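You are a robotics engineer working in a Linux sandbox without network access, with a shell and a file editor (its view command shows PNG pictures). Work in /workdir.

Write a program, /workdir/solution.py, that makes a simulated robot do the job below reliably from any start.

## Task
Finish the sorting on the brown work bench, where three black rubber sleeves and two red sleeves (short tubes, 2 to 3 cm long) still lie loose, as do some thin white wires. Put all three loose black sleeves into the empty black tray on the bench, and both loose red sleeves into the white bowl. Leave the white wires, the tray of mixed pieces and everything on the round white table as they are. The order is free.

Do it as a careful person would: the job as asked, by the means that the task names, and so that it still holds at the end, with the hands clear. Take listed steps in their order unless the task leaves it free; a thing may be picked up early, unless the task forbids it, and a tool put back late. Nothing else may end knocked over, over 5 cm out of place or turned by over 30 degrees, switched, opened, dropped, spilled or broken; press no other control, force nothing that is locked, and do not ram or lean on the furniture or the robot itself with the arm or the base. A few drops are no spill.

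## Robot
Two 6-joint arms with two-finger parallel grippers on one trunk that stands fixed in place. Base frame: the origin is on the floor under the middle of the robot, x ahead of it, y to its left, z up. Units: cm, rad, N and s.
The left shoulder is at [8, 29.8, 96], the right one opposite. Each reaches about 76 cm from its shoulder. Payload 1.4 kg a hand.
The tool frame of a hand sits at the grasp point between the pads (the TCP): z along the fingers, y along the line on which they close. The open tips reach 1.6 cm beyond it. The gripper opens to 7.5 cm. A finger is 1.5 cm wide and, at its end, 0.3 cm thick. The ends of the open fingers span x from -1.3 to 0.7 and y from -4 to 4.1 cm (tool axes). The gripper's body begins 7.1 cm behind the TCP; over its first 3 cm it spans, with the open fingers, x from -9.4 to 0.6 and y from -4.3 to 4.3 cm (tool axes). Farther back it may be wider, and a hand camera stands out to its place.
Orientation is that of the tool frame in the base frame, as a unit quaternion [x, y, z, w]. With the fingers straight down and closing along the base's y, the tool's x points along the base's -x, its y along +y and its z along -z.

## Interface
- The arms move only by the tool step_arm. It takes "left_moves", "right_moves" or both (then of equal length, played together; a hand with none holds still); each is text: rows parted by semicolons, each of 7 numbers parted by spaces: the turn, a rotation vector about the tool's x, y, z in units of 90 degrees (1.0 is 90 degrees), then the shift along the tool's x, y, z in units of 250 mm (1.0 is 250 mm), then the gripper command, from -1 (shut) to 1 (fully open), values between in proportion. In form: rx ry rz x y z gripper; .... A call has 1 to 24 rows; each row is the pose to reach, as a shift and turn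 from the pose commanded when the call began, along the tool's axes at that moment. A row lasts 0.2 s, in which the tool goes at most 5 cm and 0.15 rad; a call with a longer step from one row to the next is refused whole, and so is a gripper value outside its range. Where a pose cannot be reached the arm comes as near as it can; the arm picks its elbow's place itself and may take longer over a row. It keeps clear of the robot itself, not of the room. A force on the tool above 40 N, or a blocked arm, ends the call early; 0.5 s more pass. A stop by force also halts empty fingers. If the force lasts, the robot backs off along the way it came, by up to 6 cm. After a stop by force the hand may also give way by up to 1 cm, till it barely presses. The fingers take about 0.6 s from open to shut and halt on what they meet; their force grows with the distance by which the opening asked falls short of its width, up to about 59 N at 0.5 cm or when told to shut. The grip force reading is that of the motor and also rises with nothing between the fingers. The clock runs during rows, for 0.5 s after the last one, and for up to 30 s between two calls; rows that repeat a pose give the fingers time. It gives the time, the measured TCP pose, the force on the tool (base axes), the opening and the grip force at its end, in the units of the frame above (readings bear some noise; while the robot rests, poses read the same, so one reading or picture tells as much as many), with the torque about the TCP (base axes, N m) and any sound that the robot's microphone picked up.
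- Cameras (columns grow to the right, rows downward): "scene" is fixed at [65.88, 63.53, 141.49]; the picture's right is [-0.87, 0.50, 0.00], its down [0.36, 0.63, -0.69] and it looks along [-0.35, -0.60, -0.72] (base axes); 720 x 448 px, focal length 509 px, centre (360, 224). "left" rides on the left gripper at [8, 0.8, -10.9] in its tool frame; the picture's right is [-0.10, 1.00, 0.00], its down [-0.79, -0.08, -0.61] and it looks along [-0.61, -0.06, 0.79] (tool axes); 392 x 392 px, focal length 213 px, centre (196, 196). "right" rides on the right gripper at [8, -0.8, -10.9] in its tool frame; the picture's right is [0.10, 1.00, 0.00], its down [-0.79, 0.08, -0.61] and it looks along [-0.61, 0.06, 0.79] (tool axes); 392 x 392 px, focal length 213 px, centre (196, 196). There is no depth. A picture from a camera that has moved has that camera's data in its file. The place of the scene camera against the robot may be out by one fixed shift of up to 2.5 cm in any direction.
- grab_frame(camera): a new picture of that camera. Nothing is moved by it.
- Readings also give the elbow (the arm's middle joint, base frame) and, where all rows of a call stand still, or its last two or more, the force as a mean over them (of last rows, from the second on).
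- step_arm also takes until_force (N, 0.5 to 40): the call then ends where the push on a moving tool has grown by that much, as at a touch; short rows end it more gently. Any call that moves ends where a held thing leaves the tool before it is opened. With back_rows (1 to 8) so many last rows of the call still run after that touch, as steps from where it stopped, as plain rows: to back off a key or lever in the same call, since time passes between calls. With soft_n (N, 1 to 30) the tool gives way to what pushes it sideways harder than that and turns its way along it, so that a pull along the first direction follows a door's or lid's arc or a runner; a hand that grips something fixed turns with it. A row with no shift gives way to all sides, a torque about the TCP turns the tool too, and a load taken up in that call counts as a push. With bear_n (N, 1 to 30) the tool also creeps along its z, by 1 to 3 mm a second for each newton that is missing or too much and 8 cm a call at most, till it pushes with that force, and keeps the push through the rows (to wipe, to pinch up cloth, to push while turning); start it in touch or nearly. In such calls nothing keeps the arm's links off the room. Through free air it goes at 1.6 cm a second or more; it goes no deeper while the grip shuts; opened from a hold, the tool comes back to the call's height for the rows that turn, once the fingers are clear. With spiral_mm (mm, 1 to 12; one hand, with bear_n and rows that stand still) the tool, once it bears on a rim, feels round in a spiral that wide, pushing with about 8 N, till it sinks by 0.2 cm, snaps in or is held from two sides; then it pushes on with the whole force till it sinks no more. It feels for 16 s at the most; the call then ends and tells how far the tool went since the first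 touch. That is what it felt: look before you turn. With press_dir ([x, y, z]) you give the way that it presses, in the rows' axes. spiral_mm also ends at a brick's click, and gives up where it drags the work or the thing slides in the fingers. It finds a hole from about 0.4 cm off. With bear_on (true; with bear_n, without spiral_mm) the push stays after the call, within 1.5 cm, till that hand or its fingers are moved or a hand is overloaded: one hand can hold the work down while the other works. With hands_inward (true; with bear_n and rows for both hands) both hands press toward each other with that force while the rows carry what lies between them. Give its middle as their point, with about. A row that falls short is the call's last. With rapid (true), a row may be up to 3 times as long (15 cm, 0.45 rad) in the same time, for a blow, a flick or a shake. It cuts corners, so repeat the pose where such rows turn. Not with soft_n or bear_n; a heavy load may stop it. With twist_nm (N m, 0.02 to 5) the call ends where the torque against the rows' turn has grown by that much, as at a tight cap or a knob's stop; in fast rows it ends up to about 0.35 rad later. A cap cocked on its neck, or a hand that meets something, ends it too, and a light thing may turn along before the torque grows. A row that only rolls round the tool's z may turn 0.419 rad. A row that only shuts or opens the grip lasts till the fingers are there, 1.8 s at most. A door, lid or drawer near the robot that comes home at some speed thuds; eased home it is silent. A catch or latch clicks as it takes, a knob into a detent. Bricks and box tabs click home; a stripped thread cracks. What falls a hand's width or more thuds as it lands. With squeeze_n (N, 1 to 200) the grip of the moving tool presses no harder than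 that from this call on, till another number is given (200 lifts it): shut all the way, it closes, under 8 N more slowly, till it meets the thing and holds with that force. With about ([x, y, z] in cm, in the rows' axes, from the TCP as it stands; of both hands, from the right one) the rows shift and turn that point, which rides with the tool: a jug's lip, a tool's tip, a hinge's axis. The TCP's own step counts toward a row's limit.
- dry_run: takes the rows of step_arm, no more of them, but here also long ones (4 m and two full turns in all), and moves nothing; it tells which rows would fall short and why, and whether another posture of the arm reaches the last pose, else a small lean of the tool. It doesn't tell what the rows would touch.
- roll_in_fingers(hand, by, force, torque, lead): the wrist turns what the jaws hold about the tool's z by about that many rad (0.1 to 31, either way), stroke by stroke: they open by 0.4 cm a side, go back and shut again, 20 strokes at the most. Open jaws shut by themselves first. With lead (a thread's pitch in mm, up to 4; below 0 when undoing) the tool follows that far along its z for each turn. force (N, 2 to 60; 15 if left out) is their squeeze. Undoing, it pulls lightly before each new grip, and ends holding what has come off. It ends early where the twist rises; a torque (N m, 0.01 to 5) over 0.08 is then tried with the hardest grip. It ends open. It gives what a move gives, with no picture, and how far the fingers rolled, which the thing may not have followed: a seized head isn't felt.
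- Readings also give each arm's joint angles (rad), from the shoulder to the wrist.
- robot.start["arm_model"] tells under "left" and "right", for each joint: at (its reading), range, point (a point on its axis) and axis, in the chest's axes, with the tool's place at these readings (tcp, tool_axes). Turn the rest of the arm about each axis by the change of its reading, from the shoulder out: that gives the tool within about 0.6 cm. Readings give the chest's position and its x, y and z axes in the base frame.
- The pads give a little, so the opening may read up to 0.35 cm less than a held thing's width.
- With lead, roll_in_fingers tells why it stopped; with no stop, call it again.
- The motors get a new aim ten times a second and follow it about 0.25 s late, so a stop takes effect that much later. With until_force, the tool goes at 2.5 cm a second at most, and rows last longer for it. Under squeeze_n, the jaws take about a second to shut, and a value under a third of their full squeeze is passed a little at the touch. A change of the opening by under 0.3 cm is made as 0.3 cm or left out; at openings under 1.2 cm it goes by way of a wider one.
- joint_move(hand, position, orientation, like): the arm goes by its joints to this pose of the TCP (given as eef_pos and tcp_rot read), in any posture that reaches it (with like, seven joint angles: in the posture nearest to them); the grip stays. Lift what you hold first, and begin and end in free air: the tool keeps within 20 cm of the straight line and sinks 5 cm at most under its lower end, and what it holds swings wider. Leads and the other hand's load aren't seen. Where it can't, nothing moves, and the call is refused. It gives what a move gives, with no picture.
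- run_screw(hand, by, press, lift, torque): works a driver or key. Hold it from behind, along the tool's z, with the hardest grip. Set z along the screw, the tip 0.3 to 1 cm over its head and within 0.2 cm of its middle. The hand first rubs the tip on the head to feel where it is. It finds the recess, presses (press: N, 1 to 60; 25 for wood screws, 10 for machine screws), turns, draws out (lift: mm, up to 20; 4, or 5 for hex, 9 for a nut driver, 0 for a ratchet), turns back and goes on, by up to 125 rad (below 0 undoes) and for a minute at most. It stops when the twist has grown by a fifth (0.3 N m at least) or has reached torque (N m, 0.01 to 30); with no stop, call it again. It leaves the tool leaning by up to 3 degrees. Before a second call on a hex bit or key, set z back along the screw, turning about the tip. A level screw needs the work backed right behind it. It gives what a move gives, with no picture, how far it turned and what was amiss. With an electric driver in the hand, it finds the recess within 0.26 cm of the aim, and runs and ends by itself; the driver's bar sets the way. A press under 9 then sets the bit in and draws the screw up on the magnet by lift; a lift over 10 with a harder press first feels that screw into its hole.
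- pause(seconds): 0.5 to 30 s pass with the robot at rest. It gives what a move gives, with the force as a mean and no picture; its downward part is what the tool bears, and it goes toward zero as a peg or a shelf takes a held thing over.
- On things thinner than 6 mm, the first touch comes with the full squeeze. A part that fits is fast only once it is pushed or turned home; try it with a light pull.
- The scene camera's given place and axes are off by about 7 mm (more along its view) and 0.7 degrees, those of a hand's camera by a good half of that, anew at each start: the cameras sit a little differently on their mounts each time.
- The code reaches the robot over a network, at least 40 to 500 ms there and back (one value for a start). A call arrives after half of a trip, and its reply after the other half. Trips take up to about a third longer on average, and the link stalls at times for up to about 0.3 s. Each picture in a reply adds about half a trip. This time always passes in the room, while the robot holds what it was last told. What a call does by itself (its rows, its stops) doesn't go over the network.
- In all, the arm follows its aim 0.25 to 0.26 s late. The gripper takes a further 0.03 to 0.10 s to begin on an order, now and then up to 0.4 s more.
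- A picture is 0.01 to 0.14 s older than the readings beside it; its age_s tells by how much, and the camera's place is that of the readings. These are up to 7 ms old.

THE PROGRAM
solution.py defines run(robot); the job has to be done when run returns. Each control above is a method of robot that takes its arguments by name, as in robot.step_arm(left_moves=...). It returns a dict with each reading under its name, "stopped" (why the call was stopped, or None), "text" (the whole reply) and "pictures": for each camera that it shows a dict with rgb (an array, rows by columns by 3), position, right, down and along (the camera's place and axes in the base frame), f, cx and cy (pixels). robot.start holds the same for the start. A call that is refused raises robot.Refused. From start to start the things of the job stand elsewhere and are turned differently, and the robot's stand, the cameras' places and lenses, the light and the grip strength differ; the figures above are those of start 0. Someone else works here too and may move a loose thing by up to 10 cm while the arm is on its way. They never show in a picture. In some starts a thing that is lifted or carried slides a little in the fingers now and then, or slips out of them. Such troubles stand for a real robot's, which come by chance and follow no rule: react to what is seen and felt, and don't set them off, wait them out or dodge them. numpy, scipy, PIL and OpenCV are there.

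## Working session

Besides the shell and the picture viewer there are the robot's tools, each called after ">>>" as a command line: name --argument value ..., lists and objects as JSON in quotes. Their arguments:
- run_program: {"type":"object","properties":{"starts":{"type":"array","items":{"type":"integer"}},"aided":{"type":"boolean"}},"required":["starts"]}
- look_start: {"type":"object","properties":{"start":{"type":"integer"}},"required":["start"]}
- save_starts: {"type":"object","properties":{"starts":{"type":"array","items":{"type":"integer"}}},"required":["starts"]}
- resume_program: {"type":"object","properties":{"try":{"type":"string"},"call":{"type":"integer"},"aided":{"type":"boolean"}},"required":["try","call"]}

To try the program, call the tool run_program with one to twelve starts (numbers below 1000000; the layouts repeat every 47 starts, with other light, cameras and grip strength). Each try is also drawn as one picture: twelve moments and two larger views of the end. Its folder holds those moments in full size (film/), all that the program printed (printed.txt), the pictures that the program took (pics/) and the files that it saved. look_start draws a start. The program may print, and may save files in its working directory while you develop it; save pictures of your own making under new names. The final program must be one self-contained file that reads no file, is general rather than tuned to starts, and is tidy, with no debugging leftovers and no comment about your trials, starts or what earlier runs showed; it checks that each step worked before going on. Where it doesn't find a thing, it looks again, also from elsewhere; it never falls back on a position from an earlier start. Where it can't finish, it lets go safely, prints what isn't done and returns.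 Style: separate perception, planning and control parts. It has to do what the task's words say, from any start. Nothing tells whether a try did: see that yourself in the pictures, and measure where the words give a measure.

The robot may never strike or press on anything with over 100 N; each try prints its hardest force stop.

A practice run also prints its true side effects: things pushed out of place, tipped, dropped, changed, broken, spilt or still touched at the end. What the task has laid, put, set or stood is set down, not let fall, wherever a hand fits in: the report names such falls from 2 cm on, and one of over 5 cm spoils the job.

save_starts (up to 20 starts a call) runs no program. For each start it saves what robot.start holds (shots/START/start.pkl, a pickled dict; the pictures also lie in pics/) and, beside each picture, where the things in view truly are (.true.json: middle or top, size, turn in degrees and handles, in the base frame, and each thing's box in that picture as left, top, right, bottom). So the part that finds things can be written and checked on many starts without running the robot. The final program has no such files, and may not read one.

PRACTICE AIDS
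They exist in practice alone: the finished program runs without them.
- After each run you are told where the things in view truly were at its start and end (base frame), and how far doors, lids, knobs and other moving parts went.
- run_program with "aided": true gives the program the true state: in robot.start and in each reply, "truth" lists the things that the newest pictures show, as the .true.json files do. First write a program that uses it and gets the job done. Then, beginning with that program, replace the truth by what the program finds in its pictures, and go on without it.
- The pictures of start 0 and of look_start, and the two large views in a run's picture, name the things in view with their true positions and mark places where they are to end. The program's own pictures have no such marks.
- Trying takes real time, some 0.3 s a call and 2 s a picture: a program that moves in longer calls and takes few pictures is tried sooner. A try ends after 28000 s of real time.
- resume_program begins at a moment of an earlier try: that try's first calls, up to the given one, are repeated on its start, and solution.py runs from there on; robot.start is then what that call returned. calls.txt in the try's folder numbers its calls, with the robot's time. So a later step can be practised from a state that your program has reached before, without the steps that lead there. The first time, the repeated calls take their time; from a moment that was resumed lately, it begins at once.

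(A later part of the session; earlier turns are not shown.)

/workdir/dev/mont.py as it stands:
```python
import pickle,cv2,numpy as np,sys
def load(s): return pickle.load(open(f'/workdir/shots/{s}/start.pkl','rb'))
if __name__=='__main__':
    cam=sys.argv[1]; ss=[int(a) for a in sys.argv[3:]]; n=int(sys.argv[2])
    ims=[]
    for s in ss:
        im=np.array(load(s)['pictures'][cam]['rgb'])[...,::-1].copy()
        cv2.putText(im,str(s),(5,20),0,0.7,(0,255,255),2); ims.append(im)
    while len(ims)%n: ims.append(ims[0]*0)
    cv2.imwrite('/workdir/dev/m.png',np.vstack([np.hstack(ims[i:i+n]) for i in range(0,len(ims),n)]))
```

>>> run_program --starts '[0]' --aided true

```text
start 0: the program ran to its end; ended at 35 s after 38 calls; force stops 0; side effects: none; picture: runs/002_start0/film.png
truly, at the start (base frame, cm): black sleeve middle [36.2, 12.7, 72.6], turned 50.0 degrees; spare tray middle [53.5, 3.3, 74.7], turned -10.0 degrees; black sleeve middle [36.4, -0.9, 72.6], turned -117.0 degrees; black sleeve middle [44.8, -15.2, 72.6], turned 177.0 degrees; red sleeve middle [37.4, 33.0, 72.4], turned 14.0 degrees; cereal bowl middle [58.3, 23.8, 75.4], turned 177.0 degrees; red sleeve middle [49.1, 38.7, 72.4], turned -154.0 degrees; white wire middle [39.0, 16.7, 72.1], turned 0.0 degrees; white wire middle [43.0, -18.8, 72.1], turned -30.0 degrees; white wire middle [53.0, -16.8, 72.1], turned -90.0 degrees
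truly, at the end (base frame, cm): black sleeve middle [36.2, 12.7, 72.6], turned 50.0 degrees; spare tray middle [53.5, 3.3, 74.7], turned -10.0 degrees; black sleeve middle [36.4, -0.9, 72.6], turned -117.0 degrees; black sleeve middle [44.8, -15.2, 72.6], turned 177.0 degrees; red sleeve middle [37.4, 33.0, 72.4], turned 14.0 degrees; cereal bowl middle [58.3, 23.8, 75.4], turned 177.0 degrees; red sleeve middle [49.1, 38.7, 72.4], turned -154.0 degrees; white wire middle [39.0, 16.7, 72.1], turned 0.0 degrees; white wire middle [82.2, 21.8, 72.1], turned -17.0 degrees; white wire middle [81.9, 23.5, 72.1], turned -6.0 degrees; white wire middle [81.0, 30.1, 72.1], turned -4.0 degrees; white wire middle [85.0, 25.8, 72.1], turned 49.0 degrees; white wire middle [90.0, 19.1, 72.1], turned 50.0 degrees; white wire middle [90.0, 20.9, 72.1], turned 59.0 degrees; white wire middle [88.2, 24.9, 72.1], turned -36.0 degrees
eve', 'centre': [36.2, 12.7, 72.6], 'size': [2.9, 1.2, 1.1], 'yaw': 50.0, 'tilt': 0, 'foot_top_z': [72.0, 73.1]}, {'name': 'spare tray', 'centre': [53.5, 3.3, 74.7], 'size': [16.2, 16.2, 5.5], 'yaw': -10.0, 'tilt': 0, 'foot_top_z': [72.0, 77.5]}, {'name': 'black sleeve', 'centre': [36.4, -0.9, 72.6], 'size': [2.9, 1.2, 1.1], 'yaw': -117.0, 'tilt': 0, 'foot_top_z': [72.0, 73.1]}, {'name': 'black sleeve', 'centre': [44.8, -15.2, 72.6], 'size': [2.9, 1.2, 1.1], 'yaw': 177.0, 'tilt': 0, 'foot_top_z': [72.0, 73.1]}, {'name': 'red sleeve', 'centre': [37.4, 33.0, 72.4], 'size': [2.3, 0.8, 0.7], 'yaw': 14.0, 'tilt': 0, 'foot_top_z': [72.0, 72.7]}, {'name': 'cereal bowl', 'centre': [58.3, 23.8, 75.4], 'size': [15.0, 14.8, 6.8], 'yaw': 177.0, 'tilt': 0, 'foot_top_z': [72.0, 78.8]}, {'name': 'red sleeve', 'centre': [49.1, 38.7, 72.4], 'size': [2.3, 0.8, 0.7], 'yaw':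 -154.0, 'tilt': 0, 'foot_top_z': [72.0, 72.7]}, {'name': 'white wire', 'centre': [43.0, -18.8, 72.1], 'size': [5.8, 0.5, 0.3], 'yaw': -30.0, 'tilt': 0, 'foot_top_z': [72.0, 72.3]}, {'name': 'white wire', 'centre': [53.0, -16.8, 72.1], 'size': [5.8, 0.5, 0.3], 'yaw': -90.0, 'tilt': 0, 'foot_top_z': [72.0, 72.3]}, {'name': 'white wire', 'centre': [39.0, 16.7, 72.1], 'size': [5.8, 0.4, 0.3], 'yaw': 0.0, 'tilt': 0, 'foot_top_z': [72.0, 72.3]}]
right [40 -5 92] err [0.   0.26 0.28] [ 0.3 -0.7  0. ] F [-6.1, -2.9, -1.5] 7.51 None [] 3.2 1.7
right [40 -5 85] err [0.06 0.28 0.43] [ 0.5 -0.7 -0.1] F [0.4, 1.0, 1.3] 7.51 None [] 5.0 1.6
right [37 -1 80] err [0.25 0.09 0.48] [ 0.5 -0.5  0.1] F [-0.2, -2.3, 1.9] 7.51 None [] 6.8 1.5
right [37 -1 80] err [ 0.25 -0.01  0.14] [ 0.3 -0.2 -0.7] F [2.2, 1.3, 0.9] 7.51 None [] 9.8 2.3
right [36.4 -0.9 76. ] err [0.36 0.18 0.62] [ 0.4 -0.4 -0.7] F [1.0, 0.7, 2.1] 7.51 None [] 11.4 1.4
right [ 40 -10  85] err [ 0.03  0.14 -0.45] [-0.2  0.2  0.5] F [2.4, 1.8, -1.1] 7.51 None [] 15.6 4.0
right [ 44.8 -15.2  78. ] err [-0.21  0.2   0.24] [-0.1  0.1 -0.3] F [-2.8, 0.0, 0.3] 7.51 None [] 17.9 1.8
right [45 -5 90] err [-0.32 -0.36 -0.81] [-0.4  1.2 -0.7] F [2.0, 0.0, -0.9] 7.51 None [] 20.4 2.2
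right [53  3 90] err [ 0.12 -0.2   0.56] [ 0.5 -0.2  0.2] F [-12.3, -9.2, -2.8] 7.51 None [] 22.5 2.1
right [53  3 90] err [ 0.03 -0.1  -0.8 ] [-0.4  0.9 -0.4] F [5.1, 3.6, -0.2] 7.51 None [] 26.5 3.8
right [53  3 90] err [0.02 0.14 0.16] [-0.1 -0.4  0.5] F [6.6, 4.6, 1.1] 7.51 None [] 30.6 3.0
right [53  3 90] err [-0.11  0.13 -0.75] [-0.8  0.9  0.2] F [5.6, 4.2, 0.3] 7.51 None [] 34.6 2.8
```

```bash
cd /workdir && ls runs/002_start0 runs/002_start0/*/ | head -80; cut -c1-600 runs/002_start0/printed.txt | head -60; head runs/002_start0/calls.txt | cut -c1-300
```

```text
runs/002_start0:
calls.txt
film
film.png
log.pkl
pics
printed.txt
solution.py

runs/002_start0/film/:
00_0s.png
01_3s.png
02_5s.png
03_10s.png
04_12s.png
05_16s.png
06_18s.png
07_21s.png
08_23s.png
09_31s.png
10_35s.png
11_35s.png

runs/002_start0/pics/:
000_left.json
000_left.png
000_right.json
000_right.png
000_scene.json
000_scene.png
002_right.json
002_right.png
004_right.json
004_right.png
005_scene.json
005_scene.png
007_right.json
007_right.png
008_scene.json
008_scene.png
010_right.json
010_right.png
011_scene.json
011_scene.png
013_right.json
013_right.png
014_scene.json
014_scene.png
016_right.json
016_right.png
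017_scene.json
017_scene.png
019_right.json
019_right.png
020_scene.json
020_scene.png
022_right.json
022_right.png
023_scene.json
023_scene.png
025_right.json
025_right.png
026_scene.json
026_scene.png
028_right.json
028_right.png
029_scene.json
029_scene.png
031_right.json
031_right.png
032_scene.json
032_scene.png
034_right.json
034_right.png
035_scene.json
035_scene.png
037_right.json
037_right.png
038_scene.json
038_scene.png
['Refused', 'start']
right [ 32 -10  95] err [ 0.11  0.33 -0.16] [-0.2  0.2 -0.1] F [1.0, 2.4, 0.8] 7.51 None [] 1.4 1.6
clock: 1.4
left_eef_pos: [32.17, 27.45, 103.12]
left_tcp_rot: [-0.001, 1.0, -0.002, 0.002]
left_contact_force: [0.0, 0.2, 0.0]
left_moment: [0.0, -0.02, -0.01]
left_opening: 7.51
left_finger_force: 0.0
left_joint angles: [0.08, 0.147, 0.0, 1.463, 1.527, 1.567, 0.082]
left_elbow: [11.8, 29.5, 122.1]
right_eef_pos: [32.11, -9.67, 94.84]
right_tcp_rot: [0.001, 1.0, -0.002, -0.002]
right_contact_force: [1.0, 2.4, 0.8]
right_moment: [-0.07, 0.05, -0.09]
right_opening: 7.51
right_finger_force: 0.1
right_joint angles: [0.588, 0.374, 0.0, 1.506, 1.267, 1.571, 0.59]
right_elbow: [15.7, -23.5, 120.59]
right joints allow a turn about the tool's z of: [1.396, -2.793]
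chest position: [-0.02, -0.01, 96.02]
chest axes: [[1.0, 0.0, 0.0], [0.0, 1.0, 0.0], [0.0, 0.0, 1.0]]
dict_keys(['stopped', 'text', 'clock', 'left_eef_pos', 'left_tcp_rot', 'left_contact_force', 'left_moment', 'left_opening', 'left_finger_force', 'left_joint angles', 'left_elbow', 'right_eef_pos', 'right_tcp_rot', 'right_contact_force', 'right_moment', 'right_opening', 'right_finger_force', 'right_joint angles', 'right_elbow', "right joints allow a turn about the tool's z of", 'chest position', 'chest axes', 'truth', 'pictures'])
taken
dict_keys(['stopped', 'text', 'taken', 'truth', 'pictures'])
[{'name': 'black sleeve', 'centre': [36.2, 12.7, 72.6], 'size': [2.9, 1.2, 1.1], 'yaw': 50.0, 'tilt': 0, 'foot_top_z': [72.0, 73.1]}, {'name': 'spare tray', 'centre': [53.5, 3.3, 74.7], 'size': [16.2, 16.2, 5.5], 'yaw': -10.0, 'tilt': 0, 'foot_top_z': [72.0, 77.5]}, {'name': 'black sleeve', 'centre': [36.4, -0.9, 72.6], 'size': [2.9, 1.2, 1.1], 'yaw': -117.0, 'tilt': 0, 'foot_top_z': [72.0, 73.1]}, {'name': 'black sleeve', 'centre': [44.8, -15.2, 72.6], 'size': [2.9, 1.2, 1.1], 'yaw': 177.0, 'tilt': 0, 'foot_top_z': [72.0, 73.1]}, {'name': 'red sleeve', 'centre': [37.4, 33.0, 72.4], 'size': [2
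right [40 -5 92] err [0.   0.26 0.28] [ 0.3 -0.7  0. ] F [-6.1, -2.9, -1.5] 7.51 None [] 3.2 1.7
right [40 -5 85] err [0.06 0.28 0.43] [ 0.5 -0.7 -0.1] F [0.4, 1.0, 1.3] 7.51 None [] 5.0 1.6
right [37 -1 80] err [0.25 0.09 0.48] [ 0.5 -0.5  0.1] F [-0.2, -2.3, 1.9] 7.51 None [] 6.8 1.5
right [37 -1 80] err [ 0.25 -0.01  0.14] [ 0.3 -0.2 -0.7] F [2.2, 1.3, 0.9] 7.51 None [] 9.8 2.3
right [36.4 -0.9 76. ] err [0.36 0.18 0.62] [ 0.4 -0.4 -0.7] F [1.0, 0.7, 2.1] 7.51 None [] 11.4 1.4
right [ 40 -10  85] err [ 0.03  0.14 -0.45] [-0.2  0.2  0.5] F [2.4, 1.8, -1.1] 7.51 None [] 15.6 4.0
right [ 44.8 -15.2  78. ] err [-0.21  0.2   0.24] [-0.1  0.1 -0.3] F [-2.8, 0.0, 0.3] 7.51 None [] 17.9 1.8
right [45 -5 90] err [-0.32 -0.36 -0.81] [-0.4  1.2 -0.7] F [2.0, 0.0, -0.9] 7.51 None [] 20.4 2.2
right [53  3 90] err [ 0.12 -0.2   0.56] [ 0.5 -0.2  0.2] F [-12.3, -9.2, -2.8] 7.51 None [] 22.5 2.1
right [53  3 90] err [ 0.03 -0.1  -0.8 ] [-0.4  0.9 -0.4] F [5.1, 3.6, -0.2] 7.51 None [] 26.5 3.8
right [53  3 90] err [0.02 0.14 0.16] [-0.1 -0.4  0.5] F [6.6, 4.6, 1.1] 7.51 None [] 30.6 3.0
right [53  3 90] err [-0.11  0.13 -0.75] [-0.8  0.9  0.2] F [5.6, 4.2, 0.3] 7.51 None [] 34.6 2.8
1 1.4 s step_arm
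2 1.5 s grab_frame
3 3.2 s step_arm
4 3.3 s grab_frame
5 3.5 s grab_frame
6 5.0 s step_arm
7 5.1 s grab_frame
8 5.3 s grab_frame
9 6.8 s step_arm
10 6.9 s grab_frame
```

View /workdir/runs/002_start0/film.png

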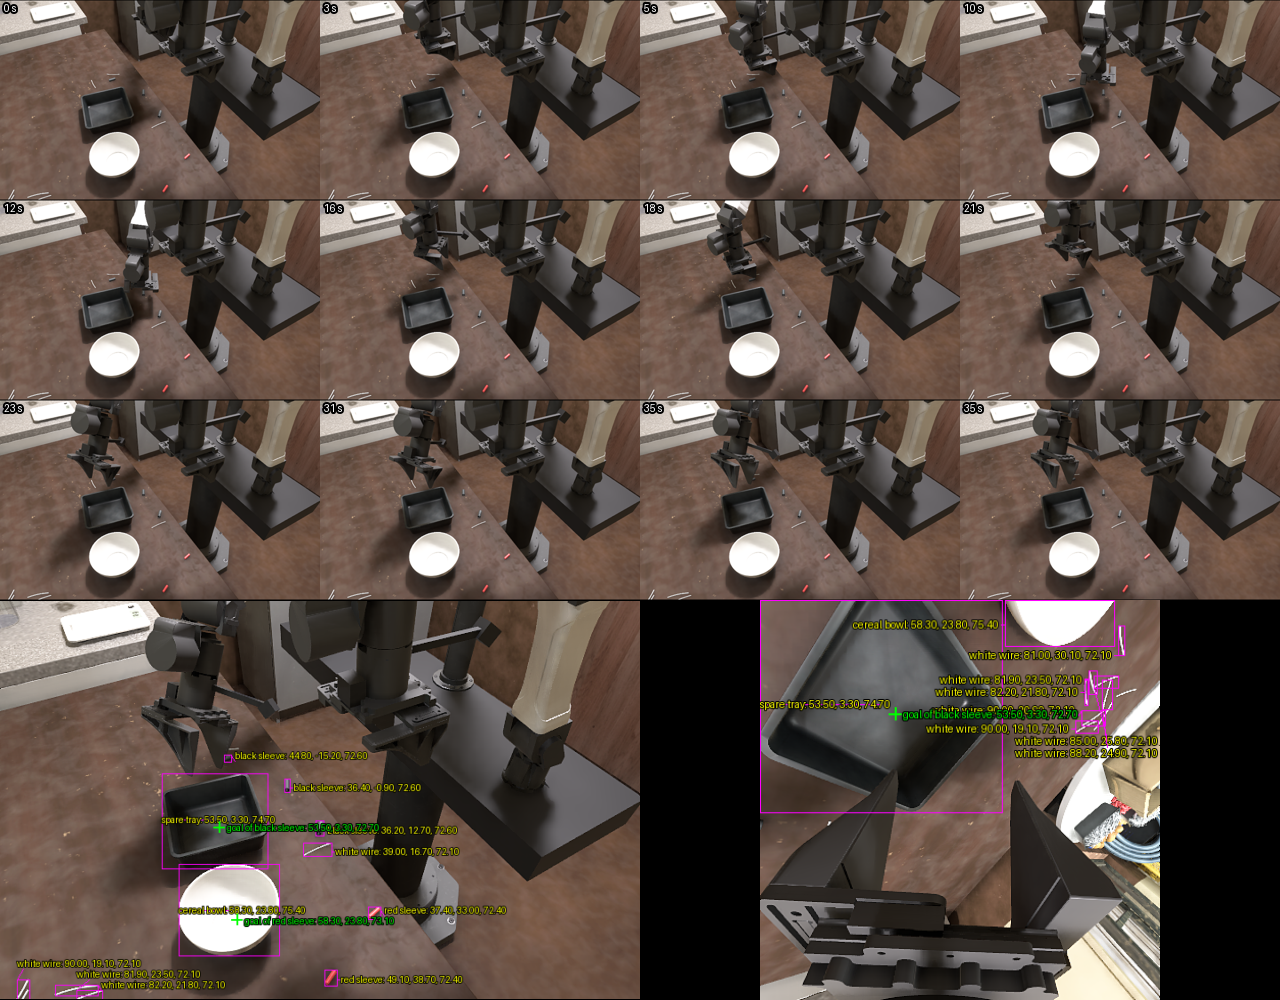

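```bash
cd /workdir && cat > dev/ov.py <<'E'
import pickle,cv2,numpy as np,sys
def proj(p,X):
    d=np.array(X,float)-p['position']; z=d@p['along']
    return np.stack([p['cx']+p['f']*(d@p['right'])/z,p['cy']+p['f']*(d@p['down'])/z],-1)
def mont(ims,n,name='/workdir/dev/m.png'):
    ims=list(ims)
    while len(ims)%n: ims.append(ims[0]*0)
    cv2.imwrite(name,np.vstack([np.hstack(ims[i:i+n]) for i in range(0,len(ims),n)]))
if __name__=='__main__':
    L=pickle.load(open(sys.argv[1],'rb')); ims=[];sc=[]
    for r in L:
        for c,p in r['pictures'].items():
            im=p['rgb'][...,::-1].copy()
            for t in r['truth']:
                u=proj(p,t['centre']); cv2.circle(im,tuple(np.round(u).astype(int)),2,(0,255,0),-1)
            (sc if c=='scene' else ims).append(im)
    mont(ims[1:],4); mont([cv2.resize(s[:250,130:420],None,fx=1.8,fy=1.8,interpolation=cv2.INTER_CUBIC) for s in sc[3:]],3,'/workdir/dev/m1.png')
E
python3 dev/ov.py runs/002_start0/log.pkl
```

```text
(no output)
```

View /workdir/dev/m.png

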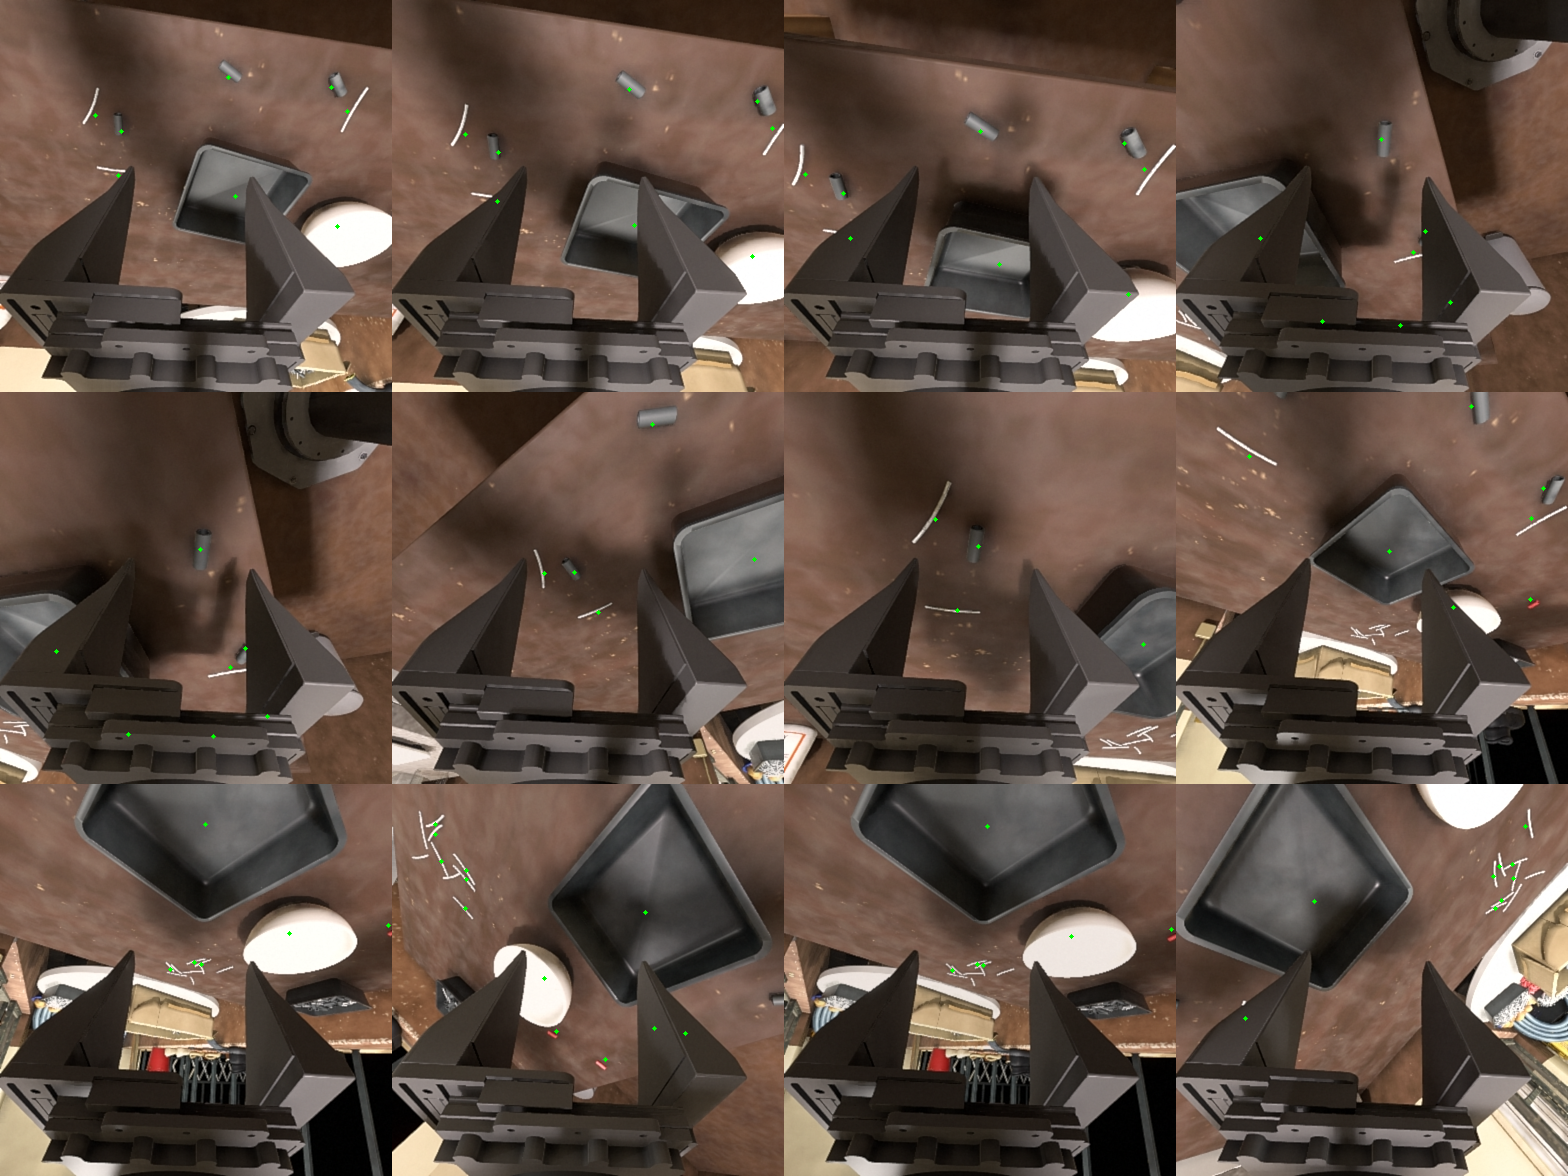

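View /workdir/dev/m1.png

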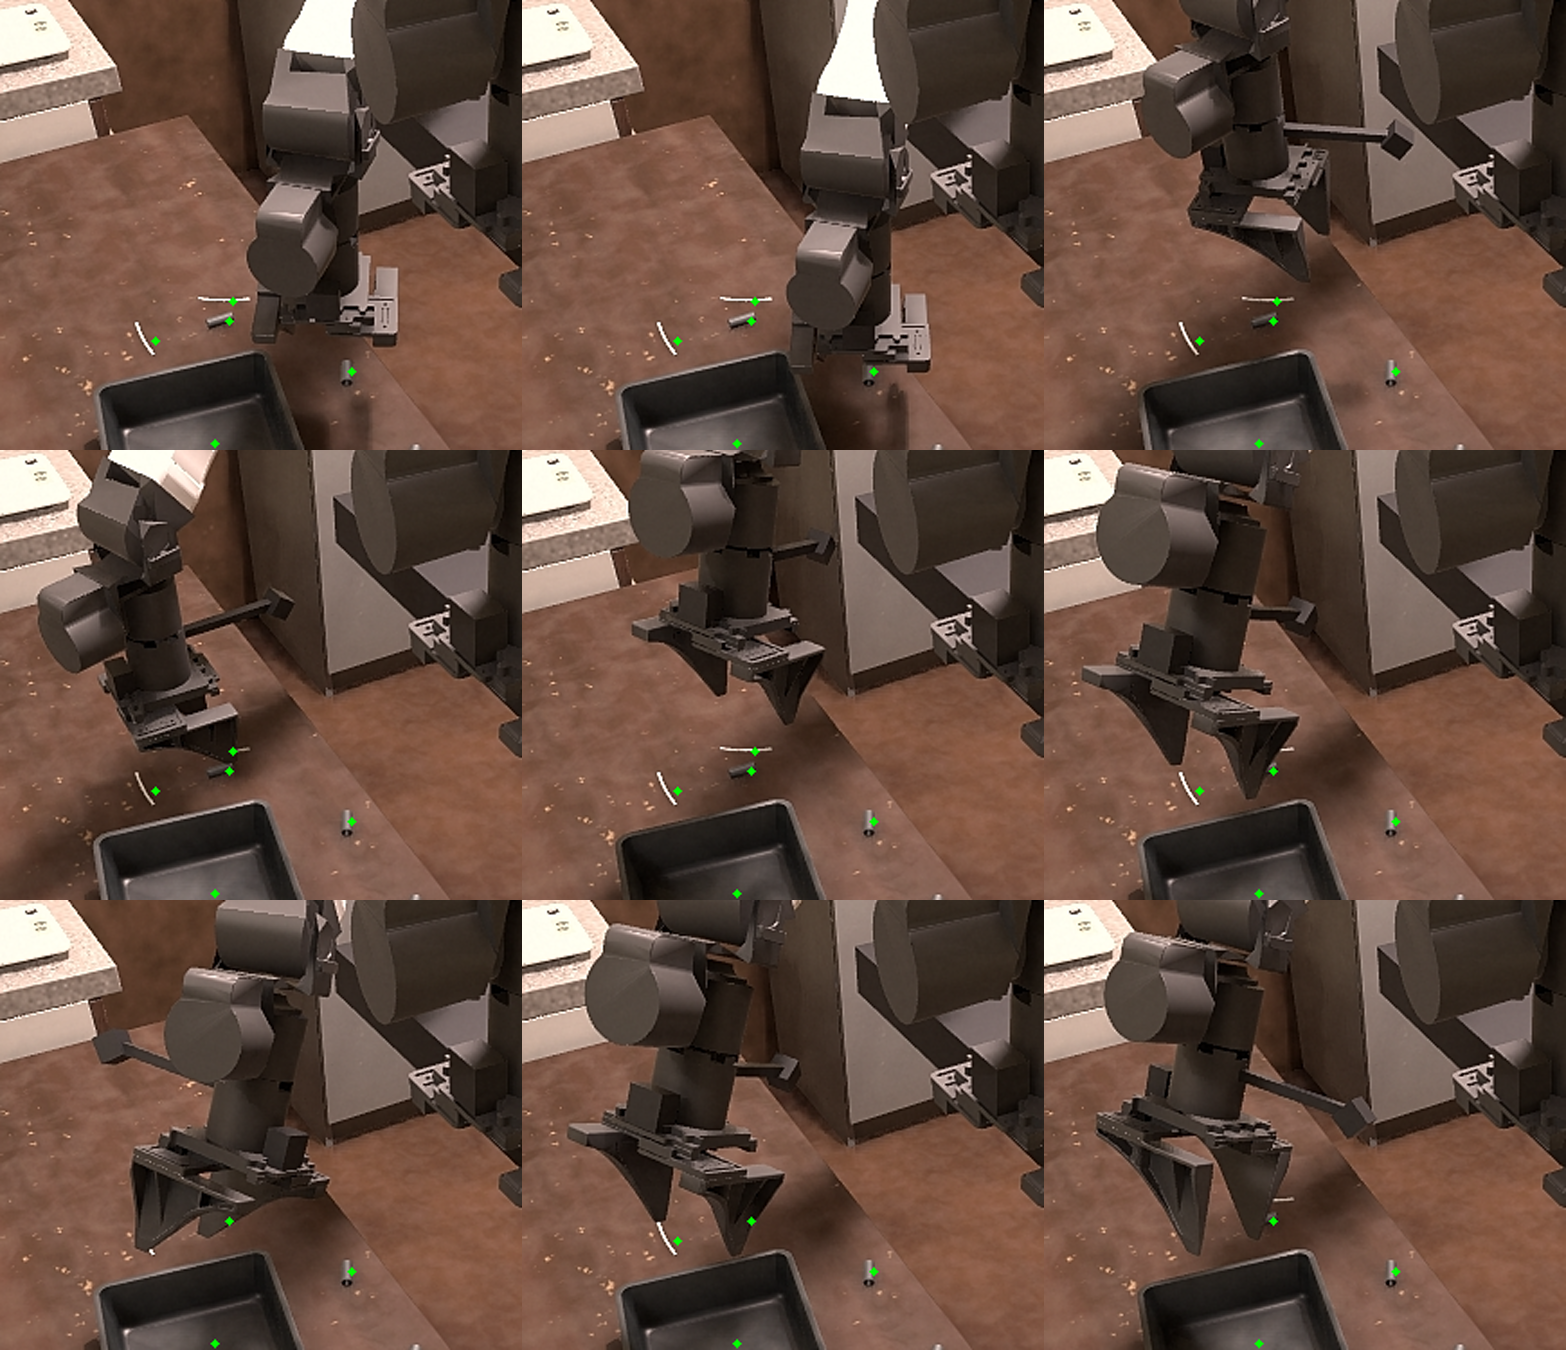

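```bash
cd /workdir && cat > dev/camerr.py <<'E'
import json,pickle,numpy as np,sys
sys.path.insert(0,'/workdir/dev')
from ov import proj
from scipy.optimize import least_squares
from scipy.spatial.transform import Rotation as Rot
np.set_printoptions(precision=1,suppress=True,linewidth=200)
for s in range(20):
    d=pickle.load(open(f'shots/{s}/start.pkl','rb')); out=[]
    for c in ('scene','left','right'):
        p=d['pictures'][c]
        T=[t for t in json.load(open(f'shots/{s}/pics/000_{c}.true.json'))['things'] if 'box' in t and ('sleeve' in t['name'] or 'wire' in t['name']) and min(t['box'])>0 and t['box'][2]<p['rgb'].shape[1]-1]
        X=np.array([t['centre'] for t in T]); U=np.array([[(t['box'][0]+t['box'][2])/2,(t['box'][1]+t['box'][3])/2] for t in T])
        A=np.stack([p['right'],p['down'],p['along']],1)
        rays=np.c_[(U-[p['cx'],p['cy']])/p['f'],np.ones(len(U))]@A.T
        hit=p['position']+rays*((X[:,2]-p['position'][2])/rays[:,2])[:,None]
        a=X-p['position']; a/=np.linalg.norm(a,axis=1)[:,None]; rays/=np.linalg.norm(rays,axis=1)[:,None]
        R,res=Rot.align_vectors(a,rays)
        out.append(f"{c} n={len(T)} mean{(hit-X).mean(0)[:2]} max {np.abs(hit-X).max():.1f} rot{np.degrees(R.as_rotvec())}")
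    print(s,' | '.join(out))
    
for s in range(8):
    d=pickle.load(open(f'shots/{s}/start.pkl','rb'))
    for h in ('left','right'):
        p=d['pictures'][h]; R=Rot.from_quat(d[h+'_tcp_rot']).as_matrix()
        print(s,h,np.round(R.T@(p['position']-d[h+'_eef_pos']),2).tolist(),np.round(R.T@p['along'],3).tolist(),np.round(R.T@p['right'],3).tolist())
E
python3 dev/camerr.py; python3 dev/mont.py scene 2 12 13 14 15 16 17 18 19
```

```text
0 scene n=8 mean[0.8 0.2] max 1.3 rot[-0.   0.9  0.3] | left n=4 mean[ 0.9 -2.9] max 3.9 rot[ 4.1 -0.1 -2.8] | right n=7 mean[-0.7  0.2] max 1.7 rot[-0.9 -1.3  1.4]
1 scene n=8 mean[-1.3  0.1] max 1.4 rot[-0.  -0.6 -0.2] | left n=7 mean[-1.1  0.7] max 1.5 rot[-0.3 -1.6 -0.8] | right n=6 mean[-0.3 -0.7] max 1.5 rot[ 0.7 -0.3  0.2]
2 scene n=8 mean[-2.  -2.5] max 3.1 rot[ 0.8 -1.2 -0.4] | left n=6 mean[ 0.4 -1.9] max 3.5 rot[1.2 0.7 1.5] | right n=6 mean[0.4 0.1] max 1.9 rot[-1.2 -0.2  2.4]
3 scene n=5 mean[-0.4 -2.2] max 2.4 rot[ 0.7 -0.1 -0.4] | left n=5 mean[ 0.4 -1.4] max 1.9 rot[ 1.9 -0.3 -0.6] | right n=6 mean[2.1 2.3] max 3.5 rot[-2.1  2.5 -1.3]
4 scene n=6 mean[-0.7 -3.1] max 4.1 rot[ 1.4 -0.  -0.6] | left n=6 mean[ 2.2 -0.3] max 3.8 rot[ 1.9  1.  -3.9] | right n=6 mean[0.7 1.7] max 2.2 rot[-0.1  1.6 -3. ]
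5 scene n=6 mean[0.8 2.9] max 3.1 rot[-1.   0.2  0.6] | left n=5 mean[-0.5 -1.7] max 2.1 rot[0.6 0.  3.9] | right n=6 mean[-0.2 -0.7] max 1.5 rot[ 1.2  0.  -0.8]
6 scene n=8 mean[-0.8  2.1] max 2.3 rot[-0.5 -0.3  1.2] | left n=4 mean[-3.   1.2] max 3.5 rot[-1.6 -3.9  1.1] | right n=6 mean[1.5 0.9] max 2.2 rot[-1.5  1.4  1.4]
7 scene n=8 mean[ 0.4 -0.7] max 1.0 rot[ 0.4  0.2 -0.1] | left n=5 mean[-0.2  0.4] max 1.2 rot[-0.7  0.2  0.7] | right n=4 mean[ 1.2 -1.1] max 1.5 rot[0.5 0.7 1.8]
8 scene n=7 mean[ 0.8 -3.6] max 4.4 rot[ 1.7  0.5 -1.1] | left n=4 mean[ 0.7 -0.3] max 1.1 rot[-0.1  1.   0.9] | right n=6 mean[1. 3.] max 3.9 rot[-4.3 -0.7  2.1]
9 scene n=7 mean[-0.5  0.2] max 0.8 rot[-0.2 -0.2 -0.2] | left n=6 mean[-1.5  1.4] max 3.5 rot[ 1.2 -2.6 -4.2] | right n=7 mean[-0.8  0.8] max 1.7 rot[ 0.1 -0.5 -2.1]
10 scene n=7 mean[-1.9 -1.2] max 2.1 rot[ 0.7 -1.1 -0.6] | left n=5 mean[ 1.3 -3.1] max 3.9 rot[2.8 1.3 1. ] | right n=5 mean[-0.2 -0.1] max 0.4 rot[-0.3 -0.4  0.5]
11 scene n=7 mean[-2.8 -2.7] max 3.2 rot[ 0.6 -1.1 -0.6] | left n=3 mean[-2.  -0.4] max 2.4 rot[ 0.4 -1.8  0.9] | right n=5 mean[-1.4 -1. ] max 2.1 rot[ 1.4 -1.  -0.8]
12 scene n=8 mean[-0.5  2.4] max 2.5 rot[-1.1 -0.2  0.8] | left n=6 mean[1.  0.1] max 2.1 rot[ 0.5  0.7 -1.5] | right n=5 mean[4.7 5.9] max 8.5 rot[-3.7  3.5 -1.5]
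13 scene n=7 mean[0.3 1.5] max 2.1 rot[-0.6  0.1  0.5] | left n=3 mean[ 2.6 -2.9] max 4.3 rot[ 2.6  1.5 -0.6] | right n=4 mean[4.2 3.2] max 6.6 rot[-3.7  2.4  2.1]
14 scene n=5 mean[-2.3 -0.3] max 2.5 rot[-0.  -0.7  0. ] | left n=4 mean[-1.8  0.6] max 3.0 rot[ 0.5 -2.2 -1.8] | right n=4 mean[-0.6 -0.5] max 1.2 rot[-0.4 -1.   1.4]
15 scene n=8 mean[-2.4 -0.2] max 2.5 rot[-0.  -1.1  0.3] | left n=7 mean[-2.4  1.6] max 3.9 rot[-1.8 -2.2  1.1] | right n=7 mean[-2.2 -1.3] max 3.2 rot[ 2.8 -2.8 -2. ]
16 scene n=6 mean[ 0.3 -1.2] max 1.7 rot[0.5 0.6 0.4] | left n=2 mean[-0.5  0.4] max 0.7 rot[-1.3 -0.4  1.4] | right n=6 mean[1.9 2.2] max 4.3 rot[-2.1  1.3  0.1]
17 scene n=8 mean[-0.6 -0.6] max 1.0 rot[0.1 0.  0.8] | left n=5 mean[-0.5  0.7] max 1.2 rot[-1.  -0.2  0.9] | right n=6 mean[0.4 1.7] max 3.4 rot[-0.9  1.  -2.7]
18 scene n=7 mean[-1.6  2. ] max 2.4 rot[-0.5 -0.6  0.8] | left n=5 mean[ 0.2 -0.7] max 0.9 rot[-0.   0.4  1.5] | right n=4 mean[-0.9 -1.2] max 2.3 rot[ 1.3 -0.5 -0.3]
19 scene n=7 mean[ 0.1 -2. ] max 2.3 rot[ 0.8 -0.1 -0.7] | left n=4 mean[ 1.4 -2.4] max 3.9 rot[ 2.9  0.7 -0.2] | right n=5 mean[-1.9 -1.7] max 2.4 rot[ 1.4 -1.8  0.8]
0 left [8.04, 0.81, -10.95] [-0.608, -0.06, 0.792] [-0.097, 0.995, 0.0]
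0 right [8.0, -0.75, -10.87] [-0.61, 0.059, 0.791] [0.098, 0.995, 0.0]
1 left [7.99, 0.79, -10.89] [-0.61, -0.06, 0.79] [-0.098, 0.995, 0.0]
1 right [8.04, -0.79, -10.89] [-0.61, 0.06, 0.79] [0.097, 0.995, -0.001]
2 left [7.95, 0.81, -10.94] [-0.61, -0.06, 0.79] [-0.097, 0.995, 0.001]
2 right [7.99, -0.75, -10.92] [-0.609, 0.059, 0.791] [0.096, 0.995, 0.0]
3 left [8.07, 0.81, -10.87] [-0.61, -0.062, 0.79] [-0.099, 0.995, 0.001]
3 right [8.03, -0.79, -10.87] [-0.611, 0.06, 0.79] [0.097, 0.995, -0.001]
4 left [7.99, 0.83, -10.95] [-0.61, -0.06, 0.79] [-0.098, 0.995, -0.0]
4 right [8.03, -0.8, -10.91] [-0.61, 0.059, 0.79] [0.097, 0.995, 0.001]
5 left [8.04, 0.81, -10.92] [-0.611, -0.059, 0.79] [-0.097, 0.995, -0.0]
5 right [8.03, -0.77, -10.87] [-0.609, 0.06, 0.791] [0.098, 0.995, -0.001]
6 left [8.05, 0.78, -10.95] [-0.609, -0.06, 0.791] [-0.097, 0.995, 0.001]
6 right [8.05, -0.78, -10.88] [-0.61, 0.059, 0.79] [0.097, 0.995, 0.001]
7 left [8.03, 0.78, -10.93] [-0.61, -0.059, 0.791] [-0.099, 0.995, -0.002]
7 right [7.97, -0.8, -10.92] [-0.608, 0.06, 0.792] [0.096, 0.995, -0.002]
```

View /workdir/dev/m.png

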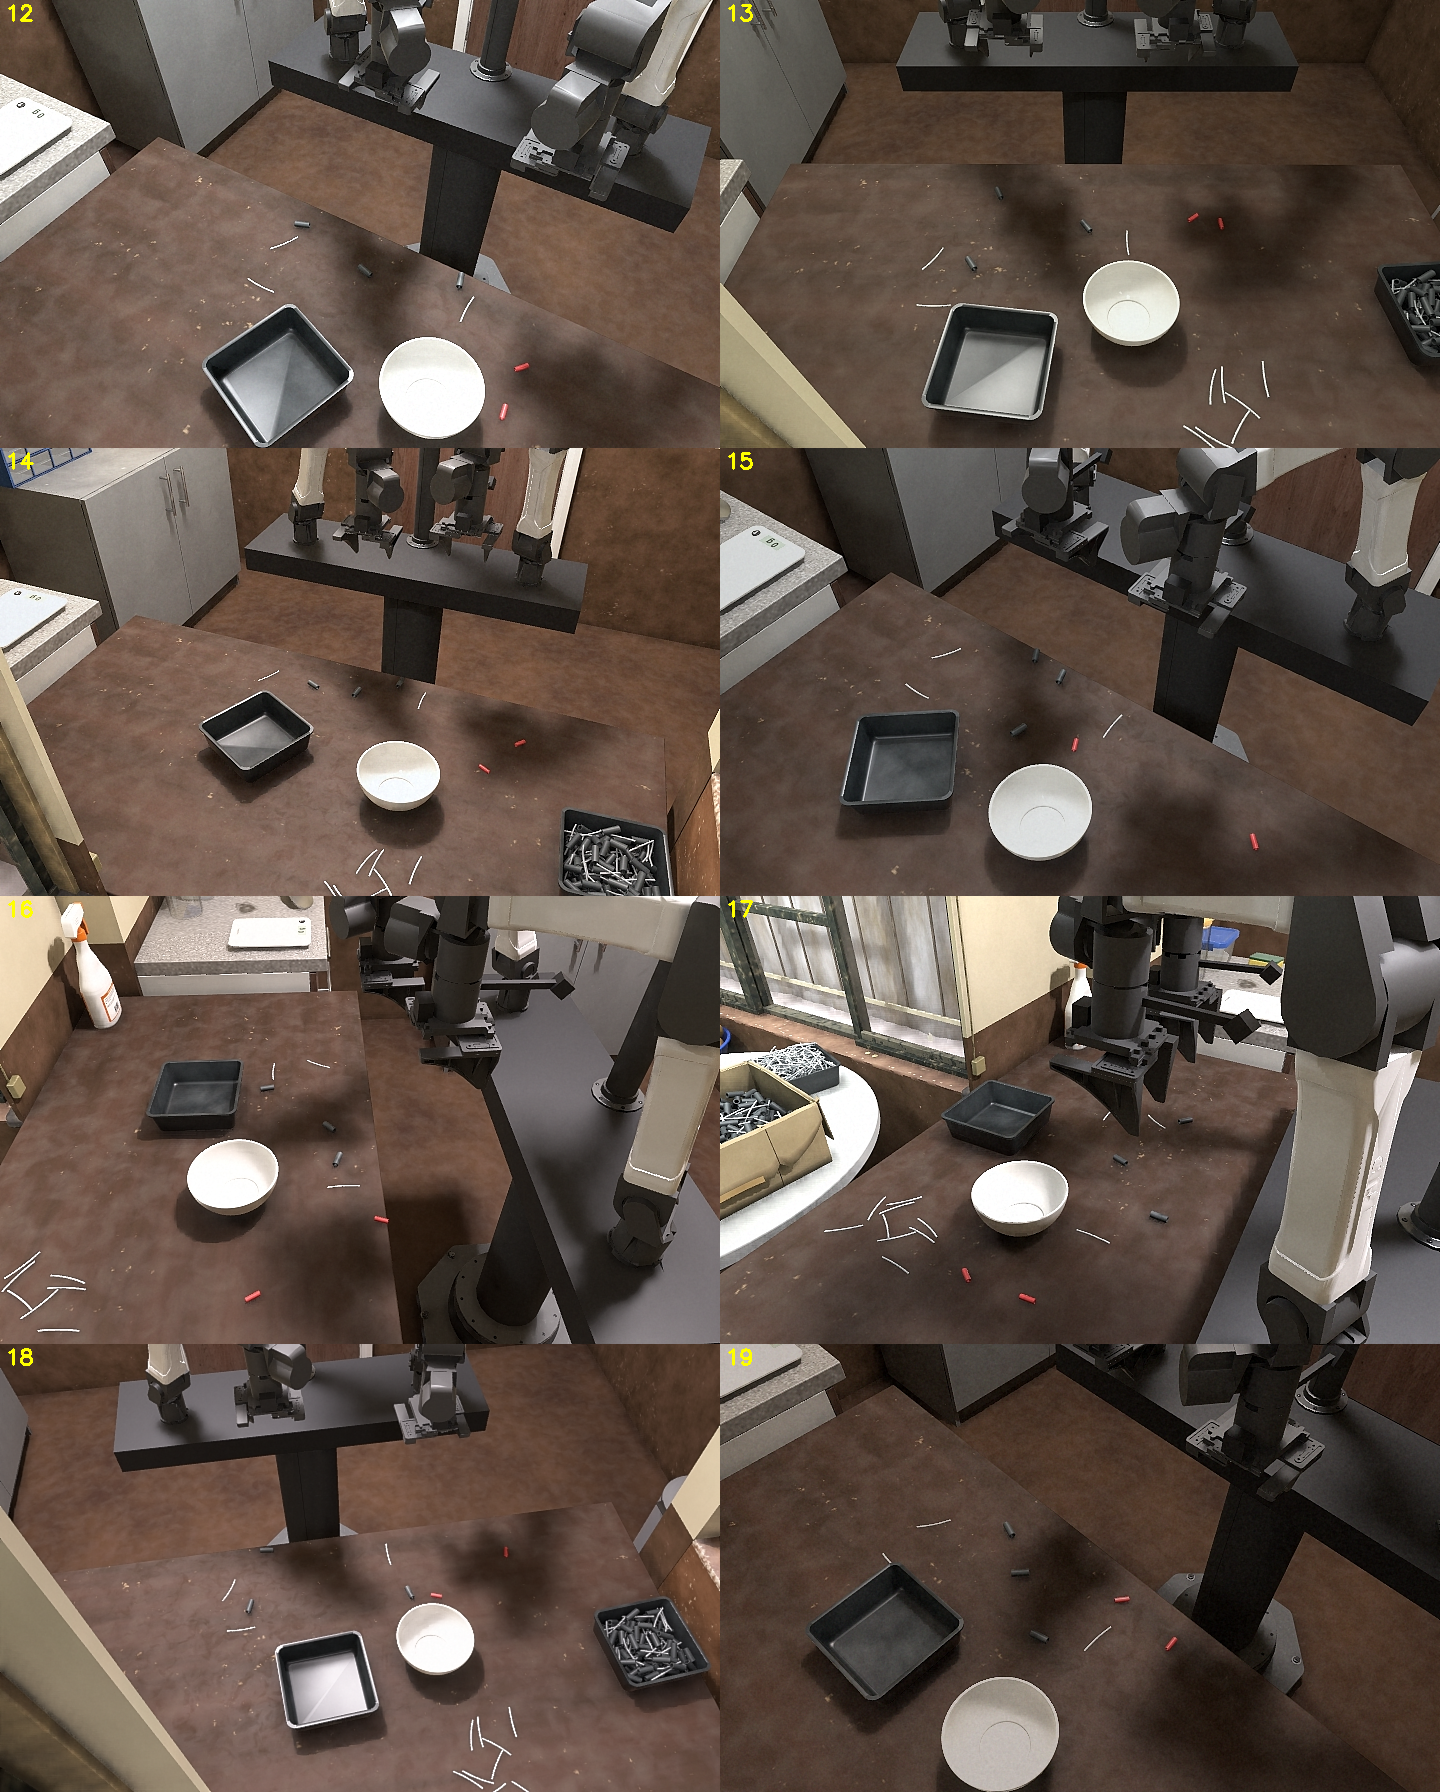

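```bash
cd /workdir && cat > dev/base.py <<'E'
import numpy as np, pickle, time, cv2
from scipy.spatial.transform import Rotation as Rot
np.set_printoptions(precision=2,suppress=True,linewidth=200)
D=np.diag([-1.,1,-1])
Z=lambda a:Rot.from_euler('z',a,degrees=True).as_matrix()
Y=lambda a:Rot.from_euler('y',-a,degrees=True).as_matrix()
X=lambda a:Rot.from_euler('x',a,degrees=True).as_matrix()
class Rig:
    def __init__(s,robot):
        s.robot=robot; s.r=robot.start; s.log=[]
        s.cmd={h:list(s.pose(h)) for h in ('left','right')}
    def pose(s,h): return np.array(s.r[h+'_eef_pos']),Rot.from_quat(s.r[h+'_tcp_rot']).as_matrix()
    def move(s,h,p,R,g=1,step=3.,hold=0,quiet=False,**kw):
        p=np.array(p,float)
        p0,R0=s.cmd[h]; d=R0.T@(p-p0); w=Rot.from_matrix(R0.T@R).as_rotvec()
        n=int(max(1,np.ceil(np.linalg.norm(d)/step),np.ceil(np.linalg.norm(w)/.14)))
        if n+hold>24:
            s.move(h,(p+p0)/2,R0@Rot.from_rotvec(w/2).as_matrix(),g,step,quiet=True); return s.move(h,p,R,g,step,hold,**kw)
        rows=[' '.join('%.5f'%v for v in [*(w*min(k,n)/n/(np.pi/2)),*(d*min(k,n)/n/25),g]) for k in range(1,n+1+hold)]
        r=s.r=s.robot.step_arm(**{h+'_moves':';'.join(rows)},**kw)
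        s.cmd[h]=[p,R]
        e=Rot.from_matrix(s.pose(h)[1]@R.T).as_rotvec()
        if not quiet: print(h,p,'at',s.pose(h)[0],'err',s.pose(h)[0]-p,np.round(np.degrees(e),1),'F',r[h+'_contact_force'],'op',r[h+'_opening'],r[h+'_finger_force'],r['stopped'],r['clock'])
        return r
    def pic(s,c,tag=None):
        r=s.robot.grab_frame(camera=c); r['state']={k:v for k,v in s.r.items() if k!='pictures'}; r['tag']=tag; s.log.append(r); return r['pictures'][c]
    def save(s): pickle.dump(s.log,open('log.pkl','wb'))
E
cat dev/base.py > solution.py; cat >> solution.py <<'E'
def run(robot):
    g=Rig(robot)
    g.move('right',[30,-25,98],D)
    g.pic('scene')
    g.move('left',[45,40,108],Y(30)@D)
    P=[55,45,117]
    for grip in (1,-1):
      for roll in (-110,-60,-20,25,70,110)[::grip]:
        g.move('left',P,Z(-30)@Y(80)@Z(roll)@D,grip,hold=3); g.pic('scene')
    g.move('left',P,Z(-30)@Y(80)@D,-1)
    g.move('left',P,Z(60)@Y(125)@D,-1,hold=3); g.pic('scene')
    g.move('left',P,Z(60)@Y(125)@D,1,hold=3); g.pic('scene')
    g.move('left',[45,40,108],Y(30)@D)
    g.move('left',[38,45,85],D)
    for grip in (1,.5,0,-.3,-.6,-.8,-1):
        g.move('left',[38,45,85],D,grip,hold=1); g.pic('left')
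    g.save()
E
```

```text
(no output)
```

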